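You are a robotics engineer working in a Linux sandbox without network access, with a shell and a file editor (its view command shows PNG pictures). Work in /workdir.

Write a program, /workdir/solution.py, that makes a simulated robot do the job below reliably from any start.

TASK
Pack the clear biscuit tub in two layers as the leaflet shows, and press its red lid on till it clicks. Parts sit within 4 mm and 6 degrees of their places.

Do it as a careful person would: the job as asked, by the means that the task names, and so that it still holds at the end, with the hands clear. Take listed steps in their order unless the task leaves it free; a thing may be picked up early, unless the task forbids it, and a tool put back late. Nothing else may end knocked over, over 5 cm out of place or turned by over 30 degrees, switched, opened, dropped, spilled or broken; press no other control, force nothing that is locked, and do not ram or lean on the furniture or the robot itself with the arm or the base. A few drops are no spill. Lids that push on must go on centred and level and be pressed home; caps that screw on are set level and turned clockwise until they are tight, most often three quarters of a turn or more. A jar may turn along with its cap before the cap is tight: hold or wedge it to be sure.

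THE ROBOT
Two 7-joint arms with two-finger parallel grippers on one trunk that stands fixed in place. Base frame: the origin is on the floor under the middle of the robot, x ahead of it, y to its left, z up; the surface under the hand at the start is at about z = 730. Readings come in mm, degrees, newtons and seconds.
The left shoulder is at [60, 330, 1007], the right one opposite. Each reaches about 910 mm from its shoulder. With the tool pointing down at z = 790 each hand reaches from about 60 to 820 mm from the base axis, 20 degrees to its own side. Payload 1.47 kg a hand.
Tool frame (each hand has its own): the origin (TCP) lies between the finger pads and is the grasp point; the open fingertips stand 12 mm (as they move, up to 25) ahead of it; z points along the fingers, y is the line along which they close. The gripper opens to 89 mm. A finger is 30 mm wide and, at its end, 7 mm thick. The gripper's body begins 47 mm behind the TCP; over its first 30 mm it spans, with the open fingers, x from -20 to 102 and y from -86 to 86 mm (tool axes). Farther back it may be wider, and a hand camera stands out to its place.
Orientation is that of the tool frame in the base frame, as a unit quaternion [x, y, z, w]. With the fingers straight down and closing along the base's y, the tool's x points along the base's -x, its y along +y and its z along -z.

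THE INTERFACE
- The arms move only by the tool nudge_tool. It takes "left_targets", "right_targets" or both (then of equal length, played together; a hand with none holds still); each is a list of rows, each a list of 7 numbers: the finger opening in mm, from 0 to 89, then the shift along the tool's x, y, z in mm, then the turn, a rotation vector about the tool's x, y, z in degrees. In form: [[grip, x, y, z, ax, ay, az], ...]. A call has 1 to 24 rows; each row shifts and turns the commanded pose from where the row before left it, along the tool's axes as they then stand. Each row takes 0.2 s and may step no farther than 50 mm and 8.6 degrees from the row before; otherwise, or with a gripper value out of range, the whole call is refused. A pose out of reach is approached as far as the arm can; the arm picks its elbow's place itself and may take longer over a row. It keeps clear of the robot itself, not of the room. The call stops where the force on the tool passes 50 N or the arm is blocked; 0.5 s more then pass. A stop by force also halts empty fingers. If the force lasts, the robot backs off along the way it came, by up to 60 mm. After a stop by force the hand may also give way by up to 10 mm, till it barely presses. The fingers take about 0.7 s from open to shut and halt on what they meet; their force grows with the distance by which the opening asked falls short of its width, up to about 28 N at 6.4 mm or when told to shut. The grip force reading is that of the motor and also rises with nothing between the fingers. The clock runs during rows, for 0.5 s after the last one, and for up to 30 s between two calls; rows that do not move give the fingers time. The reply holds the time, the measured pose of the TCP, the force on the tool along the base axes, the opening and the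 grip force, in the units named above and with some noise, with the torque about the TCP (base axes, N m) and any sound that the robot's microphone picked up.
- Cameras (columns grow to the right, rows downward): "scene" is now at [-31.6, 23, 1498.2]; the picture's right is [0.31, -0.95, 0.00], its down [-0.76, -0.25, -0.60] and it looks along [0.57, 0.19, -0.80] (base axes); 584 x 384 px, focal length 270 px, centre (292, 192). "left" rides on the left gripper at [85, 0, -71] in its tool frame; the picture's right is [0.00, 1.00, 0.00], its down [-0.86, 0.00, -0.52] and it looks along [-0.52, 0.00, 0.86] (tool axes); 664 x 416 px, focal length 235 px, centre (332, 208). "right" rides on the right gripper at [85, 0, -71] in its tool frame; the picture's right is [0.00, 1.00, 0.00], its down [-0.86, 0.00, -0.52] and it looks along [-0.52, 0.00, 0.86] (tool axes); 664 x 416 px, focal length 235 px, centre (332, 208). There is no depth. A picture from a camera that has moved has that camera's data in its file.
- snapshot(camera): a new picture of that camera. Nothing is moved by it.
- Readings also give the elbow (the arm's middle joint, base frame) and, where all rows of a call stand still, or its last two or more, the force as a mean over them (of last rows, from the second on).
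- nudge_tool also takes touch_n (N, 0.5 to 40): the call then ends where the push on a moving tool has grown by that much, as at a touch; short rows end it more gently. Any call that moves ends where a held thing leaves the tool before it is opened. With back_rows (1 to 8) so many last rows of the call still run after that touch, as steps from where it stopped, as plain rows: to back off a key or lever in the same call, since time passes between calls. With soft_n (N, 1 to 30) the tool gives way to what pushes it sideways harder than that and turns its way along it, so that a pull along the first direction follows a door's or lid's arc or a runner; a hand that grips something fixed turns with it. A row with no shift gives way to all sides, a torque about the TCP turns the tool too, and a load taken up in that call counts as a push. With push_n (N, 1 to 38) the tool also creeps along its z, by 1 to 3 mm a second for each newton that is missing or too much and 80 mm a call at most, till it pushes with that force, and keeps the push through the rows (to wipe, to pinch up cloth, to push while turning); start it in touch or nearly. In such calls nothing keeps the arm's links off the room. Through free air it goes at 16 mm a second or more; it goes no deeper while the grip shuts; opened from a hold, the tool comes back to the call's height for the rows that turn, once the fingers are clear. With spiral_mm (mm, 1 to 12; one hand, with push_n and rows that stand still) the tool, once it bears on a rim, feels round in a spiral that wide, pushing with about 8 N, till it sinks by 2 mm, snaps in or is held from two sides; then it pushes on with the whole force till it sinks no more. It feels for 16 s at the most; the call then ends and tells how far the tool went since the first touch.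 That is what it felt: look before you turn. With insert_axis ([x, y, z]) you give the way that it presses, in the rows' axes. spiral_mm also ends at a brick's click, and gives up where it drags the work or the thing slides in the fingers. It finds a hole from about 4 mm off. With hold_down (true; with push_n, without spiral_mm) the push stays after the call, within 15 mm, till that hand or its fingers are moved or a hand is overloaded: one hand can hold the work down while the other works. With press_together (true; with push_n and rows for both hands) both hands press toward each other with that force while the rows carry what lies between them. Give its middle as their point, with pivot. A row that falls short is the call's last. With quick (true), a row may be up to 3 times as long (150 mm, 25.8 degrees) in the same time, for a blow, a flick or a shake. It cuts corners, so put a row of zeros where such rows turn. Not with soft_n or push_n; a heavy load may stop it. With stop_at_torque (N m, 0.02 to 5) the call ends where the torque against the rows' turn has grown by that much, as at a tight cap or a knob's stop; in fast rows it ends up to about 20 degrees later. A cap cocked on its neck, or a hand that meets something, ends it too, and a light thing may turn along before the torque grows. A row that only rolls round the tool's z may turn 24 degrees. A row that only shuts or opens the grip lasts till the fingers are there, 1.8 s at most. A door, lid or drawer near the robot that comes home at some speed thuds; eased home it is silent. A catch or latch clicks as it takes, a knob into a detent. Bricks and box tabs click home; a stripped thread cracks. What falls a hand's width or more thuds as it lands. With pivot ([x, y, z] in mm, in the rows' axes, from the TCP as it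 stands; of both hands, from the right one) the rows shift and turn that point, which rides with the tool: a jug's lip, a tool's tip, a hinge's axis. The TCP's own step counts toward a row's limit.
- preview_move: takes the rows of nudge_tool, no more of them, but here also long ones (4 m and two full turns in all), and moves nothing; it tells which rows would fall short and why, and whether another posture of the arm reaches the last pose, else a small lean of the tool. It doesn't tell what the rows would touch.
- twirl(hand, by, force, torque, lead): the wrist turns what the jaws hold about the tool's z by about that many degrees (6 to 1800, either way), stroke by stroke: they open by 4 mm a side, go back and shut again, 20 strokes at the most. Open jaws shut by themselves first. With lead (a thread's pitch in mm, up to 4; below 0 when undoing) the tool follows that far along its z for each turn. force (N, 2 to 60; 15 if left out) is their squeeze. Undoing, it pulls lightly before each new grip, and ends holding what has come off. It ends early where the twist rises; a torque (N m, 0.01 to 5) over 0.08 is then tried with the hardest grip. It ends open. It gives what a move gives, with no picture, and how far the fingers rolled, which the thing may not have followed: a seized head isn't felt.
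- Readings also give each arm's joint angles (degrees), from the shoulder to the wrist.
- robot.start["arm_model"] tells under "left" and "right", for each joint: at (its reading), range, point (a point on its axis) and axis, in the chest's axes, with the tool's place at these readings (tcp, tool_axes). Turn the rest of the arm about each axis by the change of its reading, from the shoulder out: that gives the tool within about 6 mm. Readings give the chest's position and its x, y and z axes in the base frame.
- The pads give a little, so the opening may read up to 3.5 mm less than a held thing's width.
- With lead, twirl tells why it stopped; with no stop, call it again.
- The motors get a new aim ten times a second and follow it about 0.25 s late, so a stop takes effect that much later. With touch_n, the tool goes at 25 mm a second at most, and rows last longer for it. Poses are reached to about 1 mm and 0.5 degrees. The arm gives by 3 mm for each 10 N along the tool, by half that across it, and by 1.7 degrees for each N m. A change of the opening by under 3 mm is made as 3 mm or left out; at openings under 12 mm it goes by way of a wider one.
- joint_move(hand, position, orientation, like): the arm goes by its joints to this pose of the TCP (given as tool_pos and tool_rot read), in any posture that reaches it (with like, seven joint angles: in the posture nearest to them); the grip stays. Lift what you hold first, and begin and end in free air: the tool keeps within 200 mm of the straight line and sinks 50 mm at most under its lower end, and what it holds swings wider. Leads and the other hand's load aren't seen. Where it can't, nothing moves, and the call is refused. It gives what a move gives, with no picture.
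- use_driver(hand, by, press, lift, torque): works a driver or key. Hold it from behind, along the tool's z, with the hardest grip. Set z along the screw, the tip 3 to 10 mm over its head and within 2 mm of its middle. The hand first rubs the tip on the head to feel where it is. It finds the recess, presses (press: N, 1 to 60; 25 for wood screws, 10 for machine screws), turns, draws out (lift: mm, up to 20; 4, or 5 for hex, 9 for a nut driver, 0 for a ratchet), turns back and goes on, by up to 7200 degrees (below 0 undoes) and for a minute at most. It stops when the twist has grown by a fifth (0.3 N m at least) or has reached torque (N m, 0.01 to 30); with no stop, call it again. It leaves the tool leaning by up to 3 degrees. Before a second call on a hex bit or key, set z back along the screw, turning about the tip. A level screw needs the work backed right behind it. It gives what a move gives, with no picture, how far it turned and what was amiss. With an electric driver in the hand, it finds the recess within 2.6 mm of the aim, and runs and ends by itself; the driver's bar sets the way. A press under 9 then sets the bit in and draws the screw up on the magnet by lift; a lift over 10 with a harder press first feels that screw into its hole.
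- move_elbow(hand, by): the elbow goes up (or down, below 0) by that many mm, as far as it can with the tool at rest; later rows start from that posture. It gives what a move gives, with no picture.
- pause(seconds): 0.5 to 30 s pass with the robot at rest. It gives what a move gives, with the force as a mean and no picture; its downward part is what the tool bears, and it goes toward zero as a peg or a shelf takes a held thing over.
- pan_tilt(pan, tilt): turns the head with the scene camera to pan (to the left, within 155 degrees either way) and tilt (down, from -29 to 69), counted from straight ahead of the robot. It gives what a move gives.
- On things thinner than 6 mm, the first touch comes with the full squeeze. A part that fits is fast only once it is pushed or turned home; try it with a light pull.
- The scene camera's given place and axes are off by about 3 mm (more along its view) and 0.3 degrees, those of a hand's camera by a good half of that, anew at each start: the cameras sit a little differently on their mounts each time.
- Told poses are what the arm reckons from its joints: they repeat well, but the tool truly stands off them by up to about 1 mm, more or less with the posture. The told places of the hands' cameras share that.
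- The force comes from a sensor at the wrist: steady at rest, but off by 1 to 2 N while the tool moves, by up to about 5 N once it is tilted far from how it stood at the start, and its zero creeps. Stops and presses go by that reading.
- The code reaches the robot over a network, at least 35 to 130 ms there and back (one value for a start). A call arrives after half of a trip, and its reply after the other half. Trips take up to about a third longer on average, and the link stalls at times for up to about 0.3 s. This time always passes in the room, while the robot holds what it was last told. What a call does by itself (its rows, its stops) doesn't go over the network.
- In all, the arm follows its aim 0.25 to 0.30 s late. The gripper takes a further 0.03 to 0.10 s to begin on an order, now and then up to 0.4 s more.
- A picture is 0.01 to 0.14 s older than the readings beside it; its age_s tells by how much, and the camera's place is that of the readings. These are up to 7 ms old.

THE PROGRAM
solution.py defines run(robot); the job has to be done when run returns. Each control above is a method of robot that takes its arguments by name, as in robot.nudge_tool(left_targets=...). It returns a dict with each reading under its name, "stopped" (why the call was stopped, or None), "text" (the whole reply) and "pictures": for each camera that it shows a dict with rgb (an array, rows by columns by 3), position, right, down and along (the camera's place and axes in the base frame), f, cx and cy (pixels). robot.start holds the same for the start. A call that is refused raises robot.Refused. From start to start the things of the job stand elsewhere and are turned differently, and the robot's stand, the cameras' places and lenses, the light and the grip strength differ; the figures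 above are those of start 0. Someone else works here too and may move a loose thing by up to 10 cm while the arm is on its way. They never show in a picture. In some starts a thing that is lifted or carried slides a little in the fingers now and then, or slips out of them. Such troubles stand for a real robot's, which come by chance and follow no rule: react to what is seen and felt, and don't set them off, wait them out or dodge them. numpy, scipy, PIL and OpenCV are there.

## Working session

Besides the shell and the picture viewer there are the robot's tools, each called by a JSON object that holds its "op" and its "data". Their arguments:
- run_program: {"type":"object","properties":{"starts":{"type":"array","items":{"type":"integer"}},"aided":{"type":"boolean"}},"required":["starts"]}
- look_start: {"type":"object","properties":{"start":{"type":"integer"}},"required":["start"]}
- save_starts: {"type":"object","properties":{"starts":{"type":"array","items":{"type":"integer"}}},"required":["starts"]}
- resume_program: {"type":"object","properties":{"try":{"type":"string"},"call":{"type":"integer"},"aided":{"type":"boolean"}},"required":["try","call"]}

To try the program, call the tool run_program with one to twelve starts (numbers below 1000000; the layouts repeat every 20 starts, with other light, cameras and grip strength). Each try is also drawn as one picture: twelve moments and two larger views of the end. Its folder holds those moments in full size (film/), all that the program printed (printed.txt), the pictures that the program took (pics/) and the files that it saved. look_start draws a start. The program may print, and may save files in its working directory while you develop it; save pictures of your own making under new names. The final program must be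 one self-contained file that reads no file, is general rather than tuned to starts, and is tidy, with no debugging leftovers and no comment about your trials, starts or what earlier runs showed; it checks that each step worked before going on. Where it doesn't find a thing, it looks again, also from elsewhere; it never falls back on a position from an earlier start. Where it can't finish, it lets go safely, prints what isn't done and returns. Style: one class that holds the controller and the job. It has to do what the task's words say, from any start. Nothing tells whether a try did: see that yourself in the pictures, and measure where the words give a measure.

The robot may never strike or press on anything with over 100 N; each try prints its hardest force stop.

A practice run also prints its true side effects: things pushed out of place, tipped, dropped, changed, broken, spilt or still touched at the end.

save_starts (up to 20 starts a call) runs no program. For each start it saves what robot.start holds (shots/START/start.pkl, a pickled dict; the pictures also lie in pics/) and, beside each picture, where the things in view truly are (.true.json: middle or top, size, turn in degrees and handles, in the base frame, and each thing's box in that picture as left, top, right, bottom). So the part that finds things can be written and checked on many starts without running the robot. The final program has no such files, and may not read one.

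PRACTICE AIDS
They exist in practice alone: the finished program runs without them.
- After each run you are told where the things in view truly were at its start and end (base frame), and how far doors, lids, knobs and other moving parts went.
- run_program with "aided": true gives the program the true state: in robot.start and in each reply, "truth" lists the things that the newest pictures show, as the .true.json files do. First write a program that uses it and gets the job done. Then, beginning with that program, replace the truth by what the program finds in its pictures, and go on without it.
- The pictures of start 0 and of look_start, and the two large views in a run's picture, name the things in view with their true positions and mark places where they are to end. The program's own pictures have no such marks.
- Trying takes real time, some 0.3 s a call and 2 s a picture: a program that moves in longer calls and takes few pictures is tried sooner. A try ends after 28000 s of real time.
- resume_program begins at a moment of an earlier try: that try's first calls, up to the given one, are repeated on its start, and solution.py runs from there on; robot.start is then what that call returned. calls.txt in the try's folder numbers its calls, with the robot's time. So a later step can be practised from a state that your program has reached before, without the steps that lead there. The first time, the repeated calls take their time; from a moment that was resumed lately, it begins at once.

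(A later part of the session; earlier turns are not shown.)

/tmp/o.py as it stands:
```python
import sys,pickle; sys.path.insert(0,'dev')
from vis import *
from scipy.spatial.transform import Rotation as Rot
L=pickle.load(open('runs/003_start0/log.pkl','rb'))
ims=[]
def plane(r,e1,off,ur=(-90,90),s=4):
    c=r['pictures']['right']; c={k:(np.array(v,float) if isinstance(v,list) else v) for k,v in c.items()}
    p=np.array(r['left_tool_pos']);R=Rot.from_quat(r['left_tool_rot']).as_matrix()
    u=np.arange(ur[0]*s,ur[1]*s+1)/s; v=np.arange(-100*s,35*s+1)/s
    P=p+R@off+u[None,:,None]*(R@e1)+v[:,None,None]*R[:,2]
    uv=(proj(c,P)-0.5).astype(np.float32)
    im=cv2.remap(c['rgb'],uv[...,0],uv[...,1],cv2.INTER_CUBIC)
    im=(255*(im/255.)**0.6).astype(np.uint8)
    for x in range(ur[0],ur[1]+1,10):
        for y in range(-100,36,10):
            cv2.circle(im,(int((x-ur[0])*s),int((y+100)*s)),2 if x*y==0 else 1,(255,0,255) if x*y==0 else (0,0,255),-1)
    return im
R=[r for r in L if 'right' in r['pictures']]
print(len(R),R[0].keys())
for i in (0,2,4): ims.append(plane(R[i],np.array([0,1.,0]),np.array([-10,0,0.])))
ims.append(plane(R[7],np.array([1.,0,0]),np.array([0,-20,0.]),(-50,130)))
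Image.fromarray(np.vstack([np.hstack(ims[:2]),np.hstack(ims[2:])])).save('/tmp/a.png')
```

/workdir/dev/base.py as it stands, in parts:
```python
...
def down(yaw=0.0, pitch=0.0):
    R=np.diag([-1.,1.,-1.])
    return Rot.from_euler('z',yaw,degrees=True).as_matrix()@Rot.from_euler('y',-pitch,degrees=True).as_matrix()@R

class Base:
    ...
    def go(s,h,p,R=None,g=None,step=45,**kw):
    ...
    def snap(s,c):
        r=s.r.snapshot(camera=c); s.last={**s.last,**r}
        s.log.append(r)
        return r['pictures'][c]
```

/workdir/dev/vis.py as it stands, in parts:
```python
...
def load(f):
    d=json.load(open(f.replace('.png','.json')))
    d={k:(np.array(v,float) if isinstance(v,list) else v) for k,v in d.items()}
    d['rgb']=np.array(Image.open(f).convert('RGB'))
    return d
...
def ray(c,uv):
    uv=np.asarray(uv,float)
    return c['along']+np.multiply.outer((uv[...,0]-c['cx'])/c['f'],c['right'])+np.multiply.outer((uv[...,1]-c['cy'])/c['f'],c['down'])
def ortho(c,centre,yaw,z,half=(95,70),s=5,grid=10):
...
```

View /tmp/a.png

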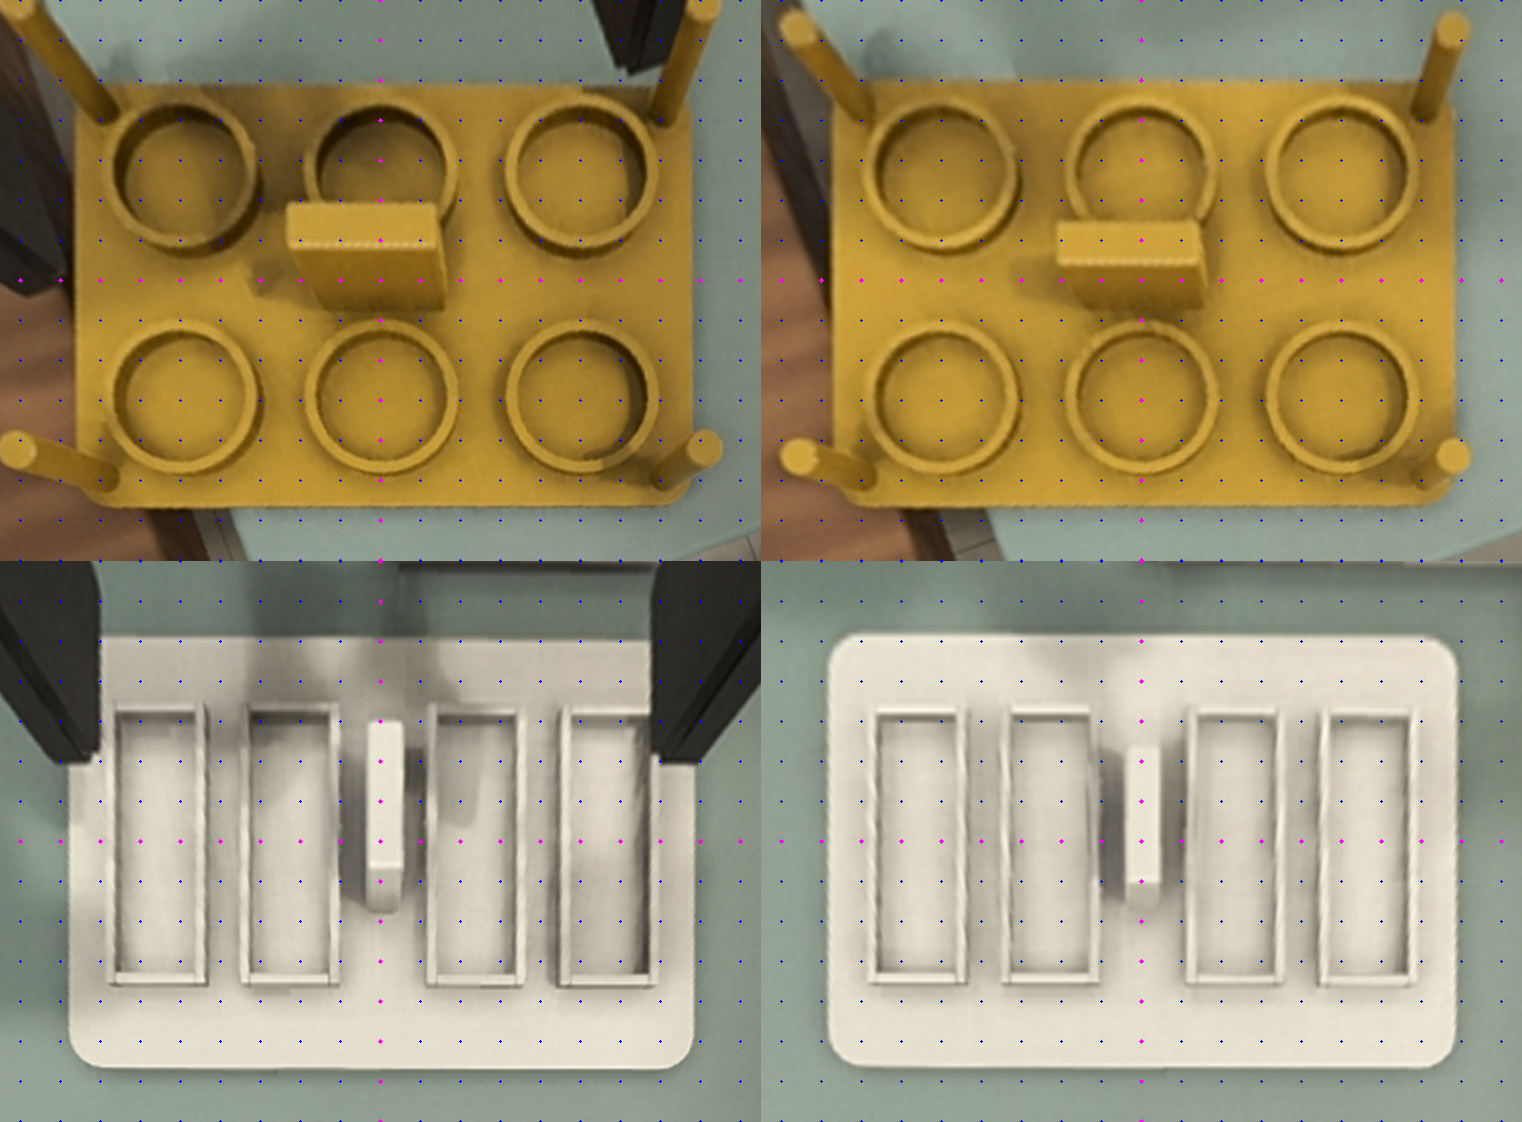

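```bash
cd /workdir; sed -i 's/s.log.append(r)/s.log.append(dict(s.last))/' dev/base.py; cat dev/base.py > solution.py; cat >> solution.py <<'E'
def run(robot):
    b=Base(robot)
    P=[620,30,940]
    b.go('left',P,down(0))
    b.go('right',[470,-150,1020],down(0,50))
    b.go('right',[480,30,1000],down(0,55))
    for g in (89,60,40,30,16,8):
        b.go('left',P,down(0),g=g); b.go('left',P,down(0)); b.snap('right'); b.snap('left')
    b.go('right',[480,-150,1000],down(0,55))
    b.go('left',P,down(90),g=30)
    b.go('right',[480,0,1000],down(0,55)); b.snap('right')
    b.go('right',[480,-150,1000],down(0,55))
    b.go('left',P,down(170),g=30)
    b.go('left',P,down(180),g=30)
    b.go('right',[480,30,1000],down(0,55)); b.snap('right')
    for g in (36,16,8):
        b.go('left',P,down(180),g=g); b.go('left',P,down(180)); b.snap('right')
    r=robot.preview_move(left_targets=[[30,100,0,0,0,0,0],[30,50,0,0,0,0,0],[30,30,0,0,0,0,0],[30,30,0,0,0,0,0]])
    print(r)
    pickle.dump(b.log,open('log.pkl','wb'))
E
```

```text
(no output)
```

{"op": "run_program", "data": {"starts": [0]}}

```text
start 0: the program ran to its end; ended at 44 s after 46 calls; force stops 0; side effects: none; picture: runs/004_start0/film.png
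truly, at the start (base frame, mm): biscuit tub middle [633.0, 88.0, 761.0], turned -94.0 degrees; well insert middle [490.0, 411.0, 744.0], turned 70.0 degrees; ribbed insert middle [660.0, 334.0, 741.0], turned -90.0 degrees; pineapple biscuit middle [545.0, -61.0, 745.0], turned 90.0 degrees; pineapple biscuit middle [546.0, -120.0, 745.0], turned 130.0 degrees; pineapple biscuit middle [546.0, -179.0, 745.0], turned 170.0 degrees; pineapple biscuit middle [487.0, -61.0, 745.0], turned -150.0 degrees; pineapple biscuit middle [487.0, -120.0, 745.0], turned -110.0 degrees; pineapple biscuit middle [487.0, -179.0, 745.0], turned -70.0 degrees; cheese stick middle [496.0, 229.0, 741.0], turned -95.0 degrees; cheese stick middle [488.0, 183.0, 741.0], turned -104.0 degrees; cheese stick middle [480.0, 136.0, 741.0], turned -97.0 degrees; cheese stick middle [472.0, 90.0, 741.0], turned -106.0 degrees; tub lid middle [660.0, -105.0, 747.0], turned -90.0 degrees; cheese stick sheet middle [484.0, 159.0, 734.0], turned -100.0 degrees; biscuit sheet middle [516.0, -120.0, 734.0], turned -90.0 degrees
truly, at the end (base frame, mm): biscuit tub middle [633.0, 88.0, 761.0], turned -94.0 degrees; well insert middle [490.0, 411.0, 744.0], turned 70.0 degrees; ribbed insert middle [660.0, 334.0, 741.0], turned -90.0 degrees; pineapple biscuit middle [545.0, -61.0, 745.0], turned 90.0 degrees; pineapple biscuit middle [546.0, -120.0, 745.0], turned 130.0 degrees; pineapple biscuit middle [546.0, -179.0, 745.0], turned 170.0 degrees; pineapple biscuit middle [487.0, -61.0, 745.0], turned -150.0 degrees; pineapple biscuit middle [487.0, -120.0, 745.0], turned -110.0 degrees; pineapple biscuit middle [487.0, -179.0, 745.0], turned -70.0 degrees; cheese stick middle [496.0, 229.0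, 741.0], turned -95.0 degrees; cheese stick middle [488.0, 183.0, 741.0], turned -104.0 degrees; cheese stick middle [480.0, 136.0, 741.0], turned -97.0 degrees; cheese stick middle [472.0, 90.0, 741.0], turned -106.0 degrees; tub lid middle [660.0, -105.0, 747.0], turned -90.0 degrees; leaflet middle [829.0, 120.0, 863.0], turned -90.0 degrees; biscuit sheet middle [516.0, -120.0, 734.0], turned -90.0 degrees
 -0.3] [0.  0.  0.3] F [0.1, 0.0, 0.0] open 7.9 0.1 J [56.8, 42.2, -45.0, 72.5, 29.2, 76.7, -166.7] None
right t 24.2 to [ 480. -150. 1000.] err [0.5 1.8 0.2] [-0.3  0.1 -0.3] F [-0.5, 1.0, 0.8] open 88.8 0.2 J [59.0, -27.5, -28.5, 150.2, -92.3, 34.7, -78.4] None
left t 27.3 to [620.  30. 940.] err [ 0.3 -0.6  0.2] [-0.  -0.2 -0.2] F [0.1, 0.0, -0.2] open 30.0 0.1 J [62.6, 48.1, -57.8, 71.1, 39.6, 80.9, -81.8] None
right t 29.0 to [ 480.    0. 1000.] err [-0.3 -0.  -0.6] [ 0.  -0.3  0. ] F [-0.4, 0.7, 1.0] open 88.8 0.1 J [69.2, -5.6, -20.2, 132.2, -79.8, 40.6, -71.8] None
right t 30.6 to [ 480. -150. 1000.] err [ 0.3 -0.4 -0.3] [-0.2  0.1  0.3] F [-0.2, 0.7, 0.5] open 88.8 0.0 J [59.3, -28.0, -29.5, 150.6, -93.2, 34.2, -78.6] None
left t 33.5 to [620.  30. 940.] err [-0.4 -0.3 -0.7] [-0.  -0.1  0.4] F [-0.3, 0.0, -0.1] open 30.0 0.0 J [66.7, 54.7, -69.7, 70.5, 50.1, 85.7, -5.4] None
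left t 34.6 to [620.  30. 940.] err [0.  0.  0.6] [-0.  -0.1 -0.2] F [-0.2, -0.1, -0.2] open 30.0 0.1 J [66.8, 55.0, -70.4, 70.3, 50.6, 86.2, 3.9] None
right t 36.3 to [ 480.   30. 1000.] err [ -0.1 -47.   -0.1] [-0.2  0.1  0. ] F [-0.6, 0.7, 0.9] open 88.8 0.1 J [67.0, -8.1, -19.7, 134.5, -80.6, 39.8, -72.6] None
left t 37.9 to [620.  30. 940.] err [ 0.4  0.1 -0.8] [-0.  -0.1  0.2] F [-0.2, 0.0, -0.1] open 36.0 0.0 J [66.8, 55.1, -70.3, 70.4, 50.7, 86.1, 4.3] None
left t 38.9 to [620.  30. 940.] err [-0.7  0.   0.7] [-0.  -0.1  0.2] F [-0.1, 0.1, -0.1] open 36.0 0.0 J [67.0, 54.9, -70.4, 70.5, 50.6, 86.1, 4.3] None
left t 40.6 to [620.  30. 940.] err [ 0.4  0.2 -0.4] [-0.1  0.5 -0.3] F [-0.1, 0.1, -0.2] open 16.1 0.1 J [66.1, 55.0, -69.9, 69.7, 50.6, 86.6, 3.9] None
left t 41.5 to [620.  30. 940.] err [ 0.2 -0.1 -0.2] [-0.  -0.1  0. ] F [-0.2, -0.2, -0.1] open 16.1 0.1 J [66.8, 54.9, -70.2, 70.4, 50.5, 86.0, 4.1] None
left t 42.6 to [620.  30. 940.] err [ 0.1 -0.1 -0.2] [-0.  -0.1  0.1] F [-0.1, 0.0, -0.2] open 7.9 0.0 J [66.8, 55.0, -70.2, 70.4, 50.5, 86.0, 4.3] None
left t 43.6 to [620.  30. 940.] err [ 0.2 -0.2  0.8] [-0.  -0.1  0.2] F [-0.3, 0.1, -0.1] open 7.9 0.1 J [66.8, 54.9, -70.2, 70.3, 50.5, 86.1, 4.3] None
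{'stopped': None, 'text': 'left hand would fall short: row 1, 2, 3, 4 (row 1: the arm is stretched; short by 30.0 mm and 0.0 degrees; no clear posture reaches the last pose from here)', 'left hand would fall short': 'row 1, 2, 3, 4 (row 1: the arm is stretched; short by 30.0 mm and 0.0 degrees; no clear posture reaches the last pose from here)', 'pictures': {}}
```

```bash
cd /workdir; sed -i 's/003_start0/004_start0/; s/for i in (0,2,4):/for i in (0,3,5):/; s/plane(R\[7\]/plane(R[6]/; s/np.array(\[-10,0,0.\])/np.array([10,0,0.])/; s/np.array(\[0,-20,0.\])/np.array([0,20,0.])/' /tmp/o.py; rm /tmp/a.png; python3 /tmp/o.py
```

```text
11 dict_keys(['stopped', 'text', 'time', 'left_tool_pos', 'left_tool_rot', 'left_force', 'left_moment', 'left_opening', 'left_gripper_force', 'left_joint angles', 'left_elbow', 'right_tool_pos', 'right_tool_rot', 'right_force', 'right_moment', 'right_opening', 'right_gripper_force', 'right_joint angles', 'right_elbow', "left joints allow a turn about the tool's z of", 'chest position', 'chest axes', 'head pan, tilt', 'pictures', 'taken'])
```

View /tmp/a.png

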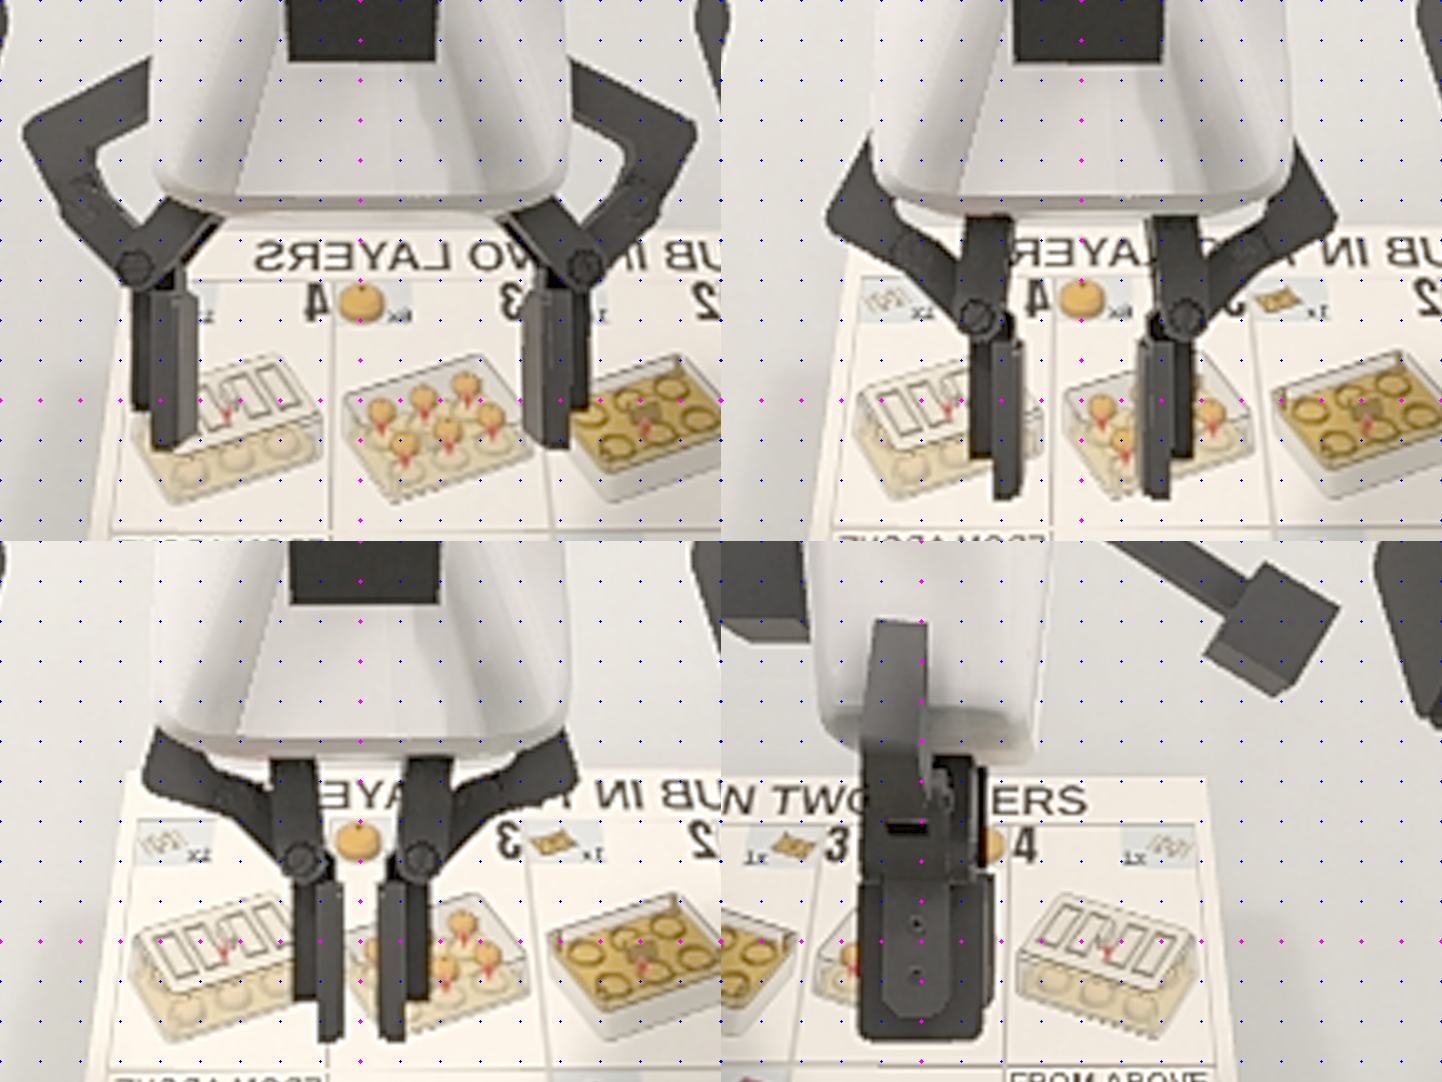

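```bash
cd /workdir; cat > /tmp/o.py <<'E'
import sys; sys.path.insert(0,'dev')
from vis import *
d='runs/002_start0/pics/'
def enh(im):
    g=im.astype(np.float32); m=cv2.GaussianBlur(g,(0,0),25)
    return np.clip(128+(g-m)*5,0,255).astype(np.uint8)
def grid(im,half=(100,75),s=4):
    for x in range(-half[0],half[0]+1,10):
        for y in range(-70,71,10):
            cv2.circle(im,(int((x+half[0])*s),int((half[1]-y)*s)),1,(0,0,255),-1)
    return im
O=lambda f,z: grid(enh(ortho(load(d+f),(633,88),-94,z,half=(100,75),s=4,grid=0)))
Image.fromarray(np.vstack([np.hstack([O('030_left.png',792),O('032_left.png',792)]),np.hstack([O('030_left.png',731),O('032_left.png',731)])])).save('/tmp/a.png')
E
rm /tmp/a.png; python3 /tmp/o.py
```

```text
(no output)
```

View /tmp/a.png

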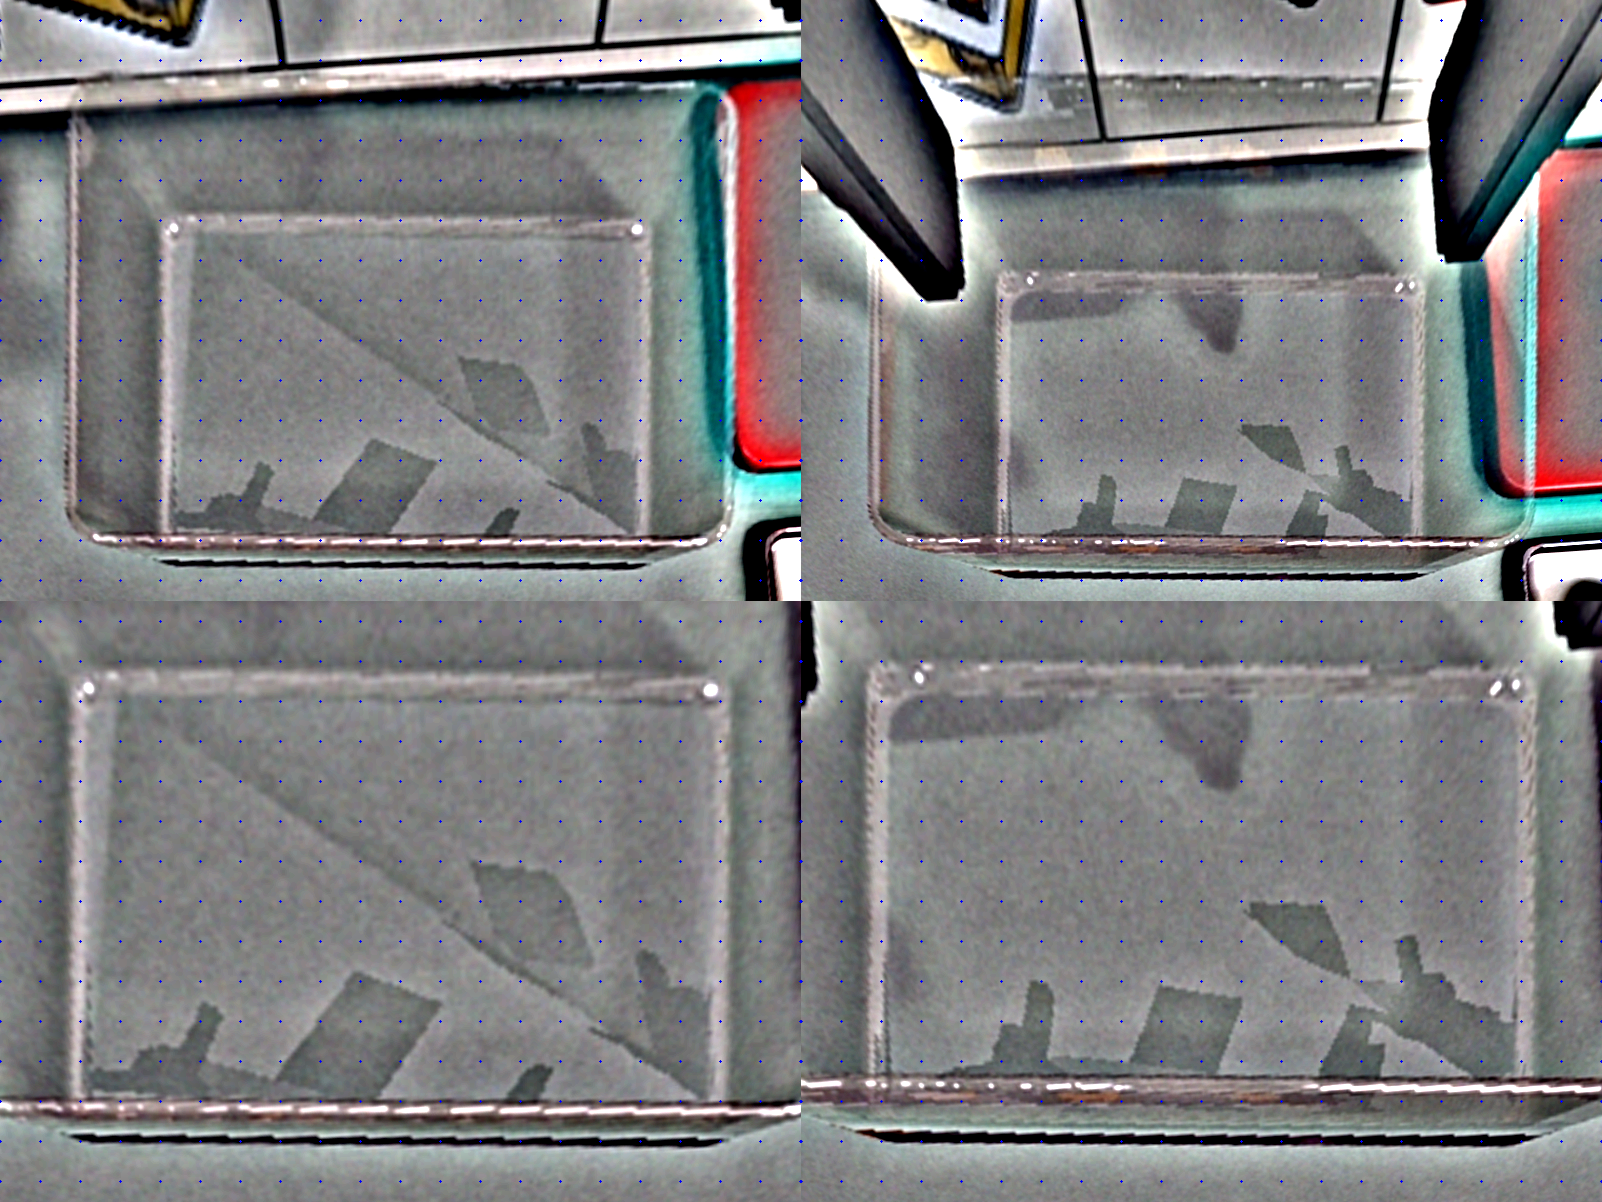

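```bash
cd /workdir; cat > dev/base.py <<'E'
import numpy as np, pickle
from scipy.spatial.transform import Rotation as Rot

def down(yaw=0.0, pitch=0.0, roll=0.0):
    R=np.diag([-1.,1.,-1.])
    return Rot.from_euler('ZYX',[yaw,-pitch,roll],degrees=True).as_matrix()@R

class Base:
    def __init__(s,robot):
        s.r=robot; s.last=dict(robot.start)
        s.grip={h:float(min(89,s.last[h+'_opening'])) for h in('left','right')}
        s.log=[]
        s.cmd={h:s.pose(h) for h in s.grip}
    def pose(s,h):
        return np.array(s.last[h+'_tool_pos'],float), Rot.from_quat(s.last[h+'_tool_rot']).as_matrix()
    def rows(s,h,p,R,g,step=45,turn=8.0):
        p0,R0=s.cmd[h]
        rv=Rot.from_matrix(R0.T@R).as_rotvec(degrees=True)
        n=int(max(1,np.ceil(np.linalg.norm(p-p0)/step),np.ceil(np.linalg.norm(rv)/turn)))
        out=[];Rk=R0
        for k in range(n):
            out.append([float(g),*map(float,Rk.T@(p-p0)/n),*map(float,rv/n)])
            Rk=Rk@Rot.from_rotvec(rv/n,degrees=True).as_matrix()
        return out
    def go(s,h,p=None,R=None,g=None,step=45,still=0,tag='',**kw):
        if g is not None: s.grip[h]=g
        if R is None: R=s.cmd[h][1]
        p=np.array(s.cmd[h][0] if p is None else p,float)
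        rows=s.rows(h,p,R,s.grip[h],step)+[[s.grip[h],0,0,0,0,0,0]]*still
        for i in range(0,len(rows),24):
            r=s.r.nudge_tool(**{h+'_targets':rows[i:i+24]},**kw)
            s.last.update(r)
            if r['stopped']: break
        q,Q=s.pose(h)
        s.cmd[h]=(q,Q) if r['stopped'] else (p,R)
        extra={k:v for k,v in r.items() if not(k.startswith(('left','right','chest','head')) or k in('text','time','truth','pictures','stopped'))}
        print(tag,h[0],'t',s.last['time'],'to',p.round(1),'err',(q-p).round(1),np.round(Rot.from_matrix(Q@R.T).as_rotvec(degrees=True),1),'F',s.last[h+'_force'],'open',s.last[h+'_opening'],s.last[h+'_gripper_force'],'J7',s.last[h+'_joint angles'][6],s.last['stopped'] or '',extra or '')
        return s.last
    def snap(s,c):
        r=s.r.snapshot(camera=c); s.last.update(r)
        s.log.append(dict(s.last))
        return r['pictures'][c]
E
cat > /tmp/o.py <<'E'
import sys; sys.path.insert(0,'dev')
from vis import *
c=load('runs/002_start0/pics/027_left.png')
for u in (100,300,500):
    col=c['rgb'][40:100,u].astype(float).sum(1); v=40+np.argmax(np.diff(col))+1
    r=ray(c,[u,v]); print(c['position']+r*(730-c['position'][2])/r[2])
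E
python3 /tmp/o.py
cat dev/base.py > solution.py; cat >> solution.py <<'E'
def run(robot):
    b=Base(robot)
    b.go('left',[340,150,850],down(90),g=30)
    for i in range(2): b.go('left',tag='still')
    for i in range(5): b.go('left',b.cmd['left'][0]+[0.4,0,0],tag='small')
    for i in range(5): b.go('left',b.cmd['left'][0]+[0,0,-0.4],tag='small')
    for d in (5,14,22,30,38,44,48,52,56):
        b.go('left',[345,150,754-d],tag='pre')
        r=b.go('left',[400,150,754-d],step=1.5 ,touch_n=2,tag='d%d'%d) if 0 else None
        b.go('left',[352 if d>40 else 365,150,754-d],tag='pre')
        r=b.go('left',b.cmd['left'][0]+[24,0,0],step=1,touch_n=2,tag='d%d'%d)
        print('TOUCH',d,b.pose('left')[0],r['left_force'])
        if d==5: print(r['text'])
        b.go('left',[345,150,754-d],tag='back')
    b.go('left',[345,150,850])
    b.go('left',[560,300,850],down(0))
    for g in (30,8,60):
        b.go('left',[560,300,762],g=g,still=3)
        r=b.go('left',[560,300,744],step=1,touch_n=2,tag='table')
        print('TABLE',g,b.pose('left')[0],r['left_force'])
        b.go('left',[560,300,770])
    b.go('left',[500,300,950])
    b.go('right',[487,-120,850],down(0),g=40)
    b.go('right',[487,-120,762]); b.snap('right')
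    for g in (34,31,28,25): b.go('right',g=g,still=3,tag='grip')
    b.go('right',[487,-120,850]); b.snap('right')
    b.go('right',[560,50,950],down(0))
    b.go('left',[470,200,960],down(0,45))
    b.go('right',[487,-120,850],down(0))
    b.go('right',[487,-120,766])
    b.go('right',[487,-120,756],step=0.7,touch_n=2)
    b.go('right',g=40,still=3)
    b.go('right',[487,-120,850]); b.snap('right')
    pickle.dump(b.log,open('log.pkl','wb'))
E
```

```text
[398.55832335  48.13328865 730.        ]
[398.74858839 142.85497803 730.        ]
[398.13264115 236.79059531 730.        ]
```

```bash
cd /workdir; sed -i 's/\[345,150/[335,150/g; s/352 if d>40 else 365/346 if d>36 else 358/' solution.py
```

```text
(no output)
```

{"op": "run_program", "data": {"starts": [0], "aided": true}}

```text
start 0: the program ran to its end; ended at 124 s after 78 calls; force stops 0; side effects: none; picture: runs/005_start0/film.png
truly, at the start (base frame, mm): biscuit tub middle [633.0, 88.0, 761.0], turned -94.0 degrees; well insert middle [490.0, 411.0, 744.0], turned 70.0 degrees; ribbed insert middle [660.0, 334.0, 741.0], turned -90.0 degrees; pineapple biscuit middle [545.0, -61.0, 745.0], turned 90.0 degrees; pineapple biscuit middle [546.0, -120.0, 745.0], turned 130.0 degrees; pineapple biscuit middle [546.0, -179.0, 745.0], turned 170.0 degrees; pineapple biscuit middle [487.0, -61.0, 745.0], turned -150.0 degrees; pineapple biscuit middle [487.0, -120.0, 745.0], turned -110.0 degrees; pineapple biscuit middle [487.0, -179.0, 745.0], turned -70.0 degrees; cheese stick middle [496.0, 229.0, 741.0], turned -95.0 degrees; cheese stick middle [488.0, 183.0, 741.0], turned -104.0 degrees; cheese stick middle [480.0, 136.0, 741.0], turned -97.0 degrees; cheese stick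 middle [472.0, 90.0, 741.0], turned -106.0 degrees; tub lid middle [660.0, -105.0, 747.0], turned -90.0 degrees; cheese stick sheet middle [484.0, 159.0, 734.0], turned -100.0 degrees; biscuit sheet middle [516.0, -120.0, 734.0], turned -90.0 degrees
truly, at the end (base frame, mm): biscuit tub middle [633.0, 88.0, 761.0], turned -94.0 degrees; well insert middle [490.0, 411.0, 744.0], turned 70.0 degrees; ribbed insert middle [660.0, 334.0, 741.0], turned -90.0 degrees; pineapple biscuit middle [545.0, -61.0, 745.0], turned 90.0 degrees; pineapple biscuit middle [546.0, -120.0, 745.0], turned 130.0 degrees; pineapple biscuit middle [546.0, -179.0, 745.0], turned 170.0 degrees; pineapple biscuit middle [487.0, -61.0, 745.0], turned -150.0 degrees; pineapple biscuit middle [487.0, -120.0, 745.0], turned -110.0 degrees; pineapple biscuit middle [487.0, -179.0, 745.0], turned -70.0 degrees; cheese stick middle [496.0, 229.0, 741.0], turned -95.0 degrees; cheese stick middle [488.0, 183.0, 741.0], turned -104.0 degrees; cheese stick middle [480.0, 136.0, 741.0], turned -97.0 degrees; cheese stick middle [472.0, 90.0, 741.0], turned -106.0 degrees; tub lid middle [660.0, -105.0, 747.0], turned -90.0 degrees; biscuit sheet middle [516.0, -120.0, 734.0], turned -90.0 degrees; cheese stick sheet middle [484.0, 159.0, 734.0], turned -100.0 degrees
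ged by as much as was asked; the commanded pose now lies on the row's line, as far along as the tool got"}
TABLE 60 [559.7 299.8 751.6] [-0.3, 0.4, 0.3]
 l t 98.0 to [560. 300. 770.] err [-0.3  0.   0.3] [0. 0. 0.] F [0.0, 0.2, -0.1] open 59.5 0.0 J7 -169.9  
 l t 100.9 to [500. 300. 950.] err [-0.6  0.3  0.1] [ 0.1 -0.1  0.1] F [0.1, 0.1, -0.1] open 59.5 0.0 J7 -143.1  
 r t 102.9 to [ 487. -120.  850.] err [-0.3 -0.1 -1. ] [0. 0. 0.] F [-0.1, 0.4, 0.3] open 40.3 0.1 J7 -169.5  
 r t 104.2 to [ 487. -120.  762.] err [ 0.3 -0.1 -0.1] [-0.1  0.   0. ] F [0.4, 0.4, 0.3] open 40.3 0.1 J7 -172.9  
grip r t 106.1 to [ 487. -120.  762.] err [-0.1  0.4 -0.4] [0. 0. 0.] F [0.3, 0.0, 0.3] open 34.3 0.0 J7 -172.9  
grip r t 107.7 to [ 487. -120.  762.] err [-0.1  0.4 -0.4] [0. 0. 0.] F [0.2, 0.1, 0.2] open 31.2 0.1 J7 -172.9  
grip r t 109.3 to [ 487. -120.  762.] err [-0.1  0.4 -0.2] [0. 0. 0.] F [0.2, 0.2, 0.2] open 28.3 1.0 J7 -172.9 stopped in row 4 (right hand): the held thing left the tool; the commanded pose is now the measured one {'stopped in row 4 (right hand)': 'the held thing left the tool; the commanded pose is now the measured one'}
grip r t 111.0 to [ 486.9 -119.6  761.8] err [0. 0. 0.] [0. 0. 0.] F [0.1, 0.1, 0.5] open 28.3 10.3 J7 -172.9  
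 r t 112.2 to [ 487. -120.  850.] err [-0.8 -0.6  0.4] [0. 0. 0.] F [0.0, -0.1, -0.5] open 28.3 10.3 J7 -162.3  
 r t 114.0 to [560.  50. 950.] err [ 0.4 -0.7 -0.1] [-0.1  0.1 -0.1] F [0.4, 0.0, 0.5] open 28.3 10.2 J7 -152.8  
 l t 115.9 to [470. 200. 960.] err [-1.2  0.1 -0.6] [ 0.2  0.2 -0.2] F [-0.1, 0.2, 0.2] open 59.5 0.0 J7 -92.9  
 r t 117.8 to [ 487. -120.  850.] err [-0.6 -0.1 -0.3] [0. 0. 0.] F [0.1, 0.0, 0.0] open 28.3 10.4 J7 -161.7  
 r t 118.9 to [ 487. -120.  766.] err [ 0.3 -0.3 -0.2] [0. 0. 0.] F [-0.1, -0.1, 0.1] open 28.3 10.2 J7 -170.5  
 r t 121.2 to [ 487. -120.  756.] err [-0.3  0.2  5.8] [0. 0. 0.] F [0.2, 0.3, 0.1] open 28.3 10.1 J7 -168.4 stopped in row 9 (right hand): the force on the tool changed by as much as was asked; the commanded pose now lies on the row's line, as far along as the tool got {'stopped in row 9 (right hand)': "the force on the tool changed by as much as was asked; the commanded pose now lies on the row's line, as far along as the tool got"}
 r t 122.9 to [ 486.7 -119.8  761.8] err [ 0.1 -0.1  0. ] [0. 0. 0.] F [0.1, 0.3, 0.1] open 40.1 0.1 J7 -168.4  
 r t 124.0 to [ 487. -120.  850.] err [ 0.5 -0.7  0.3] [ 0.1 -0.2  0.1] F [-0.1, 0.2, 0.7] open 40.1 0.0 J7 -160.6
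```

```bash
cd /workdir; grep -v "^pre\|^back\|^left_\|^right_" runs/005_start0/printed.txt | cut -c1-260
```

```text
 l t 3.1 to [340. 150. 850.] err [ 0.   0.5 -0.3] [0.  0.  0.1] F [0.0, -0.1, -0.1] open 29.5 0.0 J7 -49.8  
still l t 4.0 to [340. 150. 850.] err [0.  0.4 0.1] [-0.1 -0.1 -0.2] F [0.0, 0.1, 0.0] open 29.5 0.0 J7 -49.9  
still l t 4.9 to [340. 150. 850.] err [0.1 0.4 0.1] [-0.1 -0.1 -0.2] F [0.0, 0.1, 0.0] open 29.5 0.0 J7 -49.9  
small l t 5.8 to [340.4 150.  850. ] err [ 0.8 -0.3  0.4] [-0.1 -0.1 -0.2] F [-0.2, 0.3, 0.0] open 29.5 0.0 J7 -50.1  
small l t 6.8 to [340.8 150.  850. ] err [ 0.3 -0.3  0.4] [-0.1 -0.1 -0.2] F [0.1, 0.0, 0.1] open 29.5 0.1 J7 -50.1  
small l t 7.7 to [341.2 150.  850. ] err [-0.1 -0.3  0.4] [-0.1 -0.1 -0.2] F [-0.1, 0.2, 0.0] open 29.5 0.1 J7 -50.1  
small l t 8.6 to [341.6 150.  850. ] err [0.5 0.  0.3] [-0.1 -0.1 -0.2] F [0.0, 0.1, 0.2] open 29.5 0.1 J7 -50.3  
small l t 9.5 to [342. 150. 850.] err [0.1 0.  0.3] [-0.1 -0.1 -0.2] F [0.1, 0.0, -0.1] open 29.5 0.2 J7 -50.2  
small l t 10.4 to [342.  150.  849.6] err [0.1 0.  0.7] [-0.1 -0.1 -0.2] F [0.0, 0.1, 0.1] open 29.5 0.0 J7 -50.2  
small l t 11.3 to [342.  150.  849.2] err [0.1 0.  1.1] [-0.1 -0.1 -0.2] F [0.0, 0.0, 0.1] open 29.5 0.1 J7 -50.2  
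small l t 12.2 to [342.  150.  848.8] err [-0.1  0.2  0.3] [-0.1 -0.1 -0.2] F [0.1, 0.0, 0.0] open 29.5 0.1 J7 -50.3  
small l t 13.2 to [342.  150.  848.4] err [0.  0.1 0.9] [-0.1 -0.1 -0.2] F [0.0, 0.0, 0.1] open 29.5 0.1 J7 -50.3  
small l t 14.1 to [342. 150. 848.] err [-0.1  0.3  0.2] [-0.1 -0.1 -0.2] F [0.0, 0.2, 0.1] open 29.5 0.0 J7 -50.3  
d5 l t 21.7 to [382. 150. 749.] err [-4.2  0.   0.2] [ 0.   0.  -0.2] F [-1.6, -0.1, 0.3] open 29.5 0.1 J7 -67.8 stopped in row 23 (left hand): the force on the tool changed by as much as was asked; the commanded pose now lies on the row's line, as far along a
TOUCH 5 [377.8 150.  749.2] [-1.6, -0.1, 0.3]
time: 21.7
left joints allow a turn about the tool's z of: [110.0, -280.0]
chest position: [0.1, -0.1, 1007.2]
chest axes: [[1.0, 0.0, 0.0], [0.0, 1.0, 0.0], [0.0, 0.0, 1.0]]
head pan, tilt: [18.1, 53.0]
stopped in row 23 (left hand): the force on the tool changed by as much as was asked; the commanded pose now lies on the row's line, as far along as the tool got
d14 l t 28.0 to [382. 150. 740.] err [-10.8   0.2   0.9] [-0.  -0.2 -0. ] F [-0.8, 0.3, -0.1] open 29.5 0.0 J7 -68.0 stopped in row 15 (left hand): the force on the tool changed by as much as was asked; the commanded pose now lies on the row's line, as far alo
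TOUCH 14 [371.2 150.2 740.9] [-0.8, 0.3, -0.1]
d22 l t 34.6 to [382. 150. 732.] err [-11.1  -0.2  -0.7] [-0.   0.   0.1] F [-1.0, -0.2, -0.5] open 29.5 0.0 J7 -69.2 stopped in row 16 (left hand): the force on the tool changed by as much as was asked; the commanded pose now lies on the row's line, as far al
TOUCH 22 [370.9 149.8 731.3] [-1.0, -0.2, -0.5]
d30 l t 41.2 to [382. 150. 724.] err [-10.9  -0.2   0.4] [-0.1  0.1 -0.1] F [-1.1, -0.3, -0.2] open 29.5 0.0 J7 -69.9 stopped in row 16 (left hand): the force on the tool changed by as much as was asked; the commanded pose now lies on the row's line, as far al
TOUCH 30 [371.1 149.8 724.4] [-1.1, -0.3, -0.2]
d38 l t 49.4 to [370. 150. 716.] err [0.2 0.1 0. ] [0.  0.  0.1] F [-0.2, 0.2, -0.2] open 29.5 0.1 J7 -70.5  
TOUCH 38 [370.2 150.1 716. ] [-0.2, 0.2, -0.2]
d44 l t 57.3 to [370. 150. 710.] err [-4.3  0.1 -0.3] [ 0.1 -0.1  0.1] F [-0.7, -0.2, 0.0] open 29.5 0.2 J7 -70.4 stopped in row 22 (left hand): the force on the tool changed by as much as was asked; the commanded pose now lies on the row's line, as far along 
TOUCH 44 [365.7 150.1 709.7] [-0.7, -0.2, 0.0]
d48 l t 64.4 to [370. 150. 706.] err [-7.6 -0.3  0. ] [0. 0. 0.] F [-0.6, -0.1, 0.2] open 29.5 0.1 J7 -69.9 stopped in row 19 (left hand): the force on the tool changed by as much as was asked; the commanded pose now lies on the row's line, as far along as the
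TOUCH 48 [362.4 149.7 706. ] [-0.6, -0.1, 0.2]
d52 l t 70.9 to [370. 150. 702.] err [-11.   -0.1   0.4] [-0.1  0.1 -0. ] F [-0.3, 0.1, 0.0] open 29.5 0.1 J7 -69.6 stopped in row 15 (left hand): the force on the tool changed by as much as was asked; the commanded pose now lies on the row's line, as far alon
TOUCH 52 [359.  149.9 702.4] [-0.3, 0.1, 0.0]
d56 l t 76.5 to [370. 150. 698.] err [-16.1   0.5   0.1] [0. 0. 0.] F [-0.1, 0.1, 0.2] open 29.5 0.1 J7 -69.2 stopped in row 11 (left hand): the force on the tool changed by as much as was asked; the commanded pose now lies on the row's line, as far along as t
TOUCH 56 [353.9 150.5 698.1] [-0.1, 0.1, 0.2]
 l t 79.0 to [335. 150. 850.] err [ 0.7 -0.2  0.1] [-0.1 -0.2  0.1] F [0.2, 0.1, 0.0] open 29.5 0.1 J7 -51.6  
 l t 82.3 to [560. 300. 850.] err [-0.3  0.3 -0.3] [0.2 0.  0. ] F [-0.1, 0.3, -0.2] open 29.5 0.1 J7 -175.4  
 l t 84.0 to [560. 300. 762.] err [-0.8 -0.3 -0.2] [0.2 0.  0.1] F [-0.1, 0.1, -0.1] open 29.5 0.1 J7 -174.3  
table l t 86.4 to [560. 300. 744.] err [-0.5  0.  11.3] [0.1 0.  0.1] F [0.3, 0.2, 0.0] open 29.5 0.1 J7 -171.4 stopped in row 9 (left hand): the force on the tool changed by as much as was asked; the commanded pose now lies on the row's line, as far along as 
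TABLE 30 [559.5 300.  755.3] [0.3, 0.2, 0.0]
 l t 87.4 to [560. 300. 770.] err [ 0.  -0.7 -0.2] [ 0.1 -0.1 -0. ] F [-0.1, 0.2, 0.1] open 29.5 0.1 J7 -171.7  
 l t 88.9 to [560. 300. 762.] err [ 0.3 -0.4 -0.1] [ 0.1 -0.1 -0. ] F [0.2, 0.2, -0.2] open 7.7 0.2 J7 -171.4  
table l t 91.3 to [560. 300. 744.] err [ 0.6 -0.2 11.5] [0. 0. 0.] F [0.1, 0.3, 0.3] open 7.7 0.0 J7 -171.2 stopped in row 9 (left hand): the force on the tool changed by as much as was asked; the commanded pose now lies on the row's line, as far along as the 
TABLE 8 [560.6 299.8 755.5] [0.1, 0.3, 0.3]
 l t 92.2 to [560. 300. 770.] err [-0.9 -0.3 -0.1] [0. 0. 0.] F [0.1, 0.2, -0.1] open 7.7 0.0 J7 -171.5  
 l t 93.7 to [560. 300. 762.] err [-0.4 -0.1 -0.1] [0. 0. 0.] F [-0.1, 0.3, -0.1] open 59.5 0.0 J7 -171.4  
table l t 96.9 to [560. 300. 744.] err [-0.3 -0.2  7.6] [0. 0. 0.] F [-0.3, 0.4, 0.3] open 59.5 0.1 J7 -169.4 stopped in row 13 (left hand): the force on the tool changed by as much as was asked; the commanded pose now lies on the row's line, as far along as t
TABLE 60 [559.7 299.8 751.6] [-0.3, 0.4, 0.3]
 l t 98.0 to [560. 300. 770.] err [-0.3  0.   0.3] [0. 0. 0.] F [0.0, 0.2, -0.1] open 59.5 0.0 J7 -169.9  
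 l t 100.9 to [500. 300. 950.] err [-0.6  0.3  0.1] [ 0.1 -0.1  0.1] F [0.1, 0.1, -0.1] open 59.5 0.0 J7 -143.1  
 r t 102.9 to [ 487. -120.  850.] err [-0.3 -0.1 -1. ] [0. 0. 0.] F [-0.1, 0.4, 0.3] open 40.3 0.1 J7 -169.5  
 r t 104.2 to [ 487. -120.  762.] err [ 0.3 -0.1 -0.1] [-0.1  0.   0. ] F [0.4, 0.4, 0.3] open 40.3 0.1 J7 -172.9  
grip r t 106.1 to [ 487. -120.  762.] err [-0.1  0.4 -0.4] [0. 0. 0.] F [0.3, 0.0, 0.3] open 34.3 0.0 J7 -172.9  
grip r t 107.7 to [ 487. -120.  762.] err [-0.1  0.4 -0.4] [0. 0. 0.] F [0.2, 0.1, 0.2] open 31.2 0.1 J7 -172.9  
grip r t 109.3 to [ 487. -120.  762.] err [-0.1  0.4 -0.2] [0. 0. 0.] F [0.2, 0.2, 0.2] open 28.3 1.0 J7 -172.9 stopped in row 4 (right hand): the held thing left the tool; the commanded pose is now the measured one {'stopped in row 4 (right hand)': 'the held 
grip r t 111.0 to [ 486.9 -119.6  761.8] err [0. 0. 0.] [0. 0. 0.] F [0.1, 0.1, 0.5] open 28.3 10.3 J7 -172.9  
 r t 112.2 to [ 487. -120.  850.] err [-0.8 -0.6  0.4] [0. 0. 0.] F [0.0, -0.1, -0.5] open 28.3 10.3 J7 -162.3  
 r t 114.0 to [560.  50. 950.] err [ 0.4 -0.7 -0.1] [-0.1  0.1 -0.1] F [0.4, 0.0, 0.5] open 28.3 10.2 J7 -152.8  
 l t 115.9 to [470. 200. 960.] err [-1.2  0.1 -0.6] [ 0.2  0.2 -0.2] F [-0.1, 0.2, 0.2] open 59.5 0.0 J7 -92.9  
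 r t 117.8 to [ 487. -120.  850.] err [-0.6 -0.1 -0.3] [0. 0. 0.] F [0.1, 0.0, 0.0] open 28.3 10.4 J7 -161.7  
 r t 118.9 to [ 487. -120.  766.] err [ 0.3 -0.3 -0.2] [0. 0. 0.] F [-0.1, -0.1, 0.1] open 28.3 10.2 J7 -170.5  
 r t 121.2 to [ 487. -120.  756.] err [-0.3  0.2  5.8] [0. 0. 0.] F [0.2, 0.3, 0.1] open 28.3 10.1 J7 -168.4 stopped in row 9 (right hand): the force on the tool changed by as much as was asked; the commanded pose now lies on the row's line, as far along as th
 r t 122.9 to [ 486.7 -119.8  761.8] err [ 0.1 -0.1  0. ] [0. 0. 0.] F [0.1, 0.3, 0.1] open 40.1 0.1 J7 -168.4  
 r t 124.0 to [ 487. -120.  850.] err [ 0.5 -0.7  0.3] [ 0.1 -0.2  0.1] F [-0.1, 0.2, 0.7] open 40.1 0.0 J7 -160.6  
```

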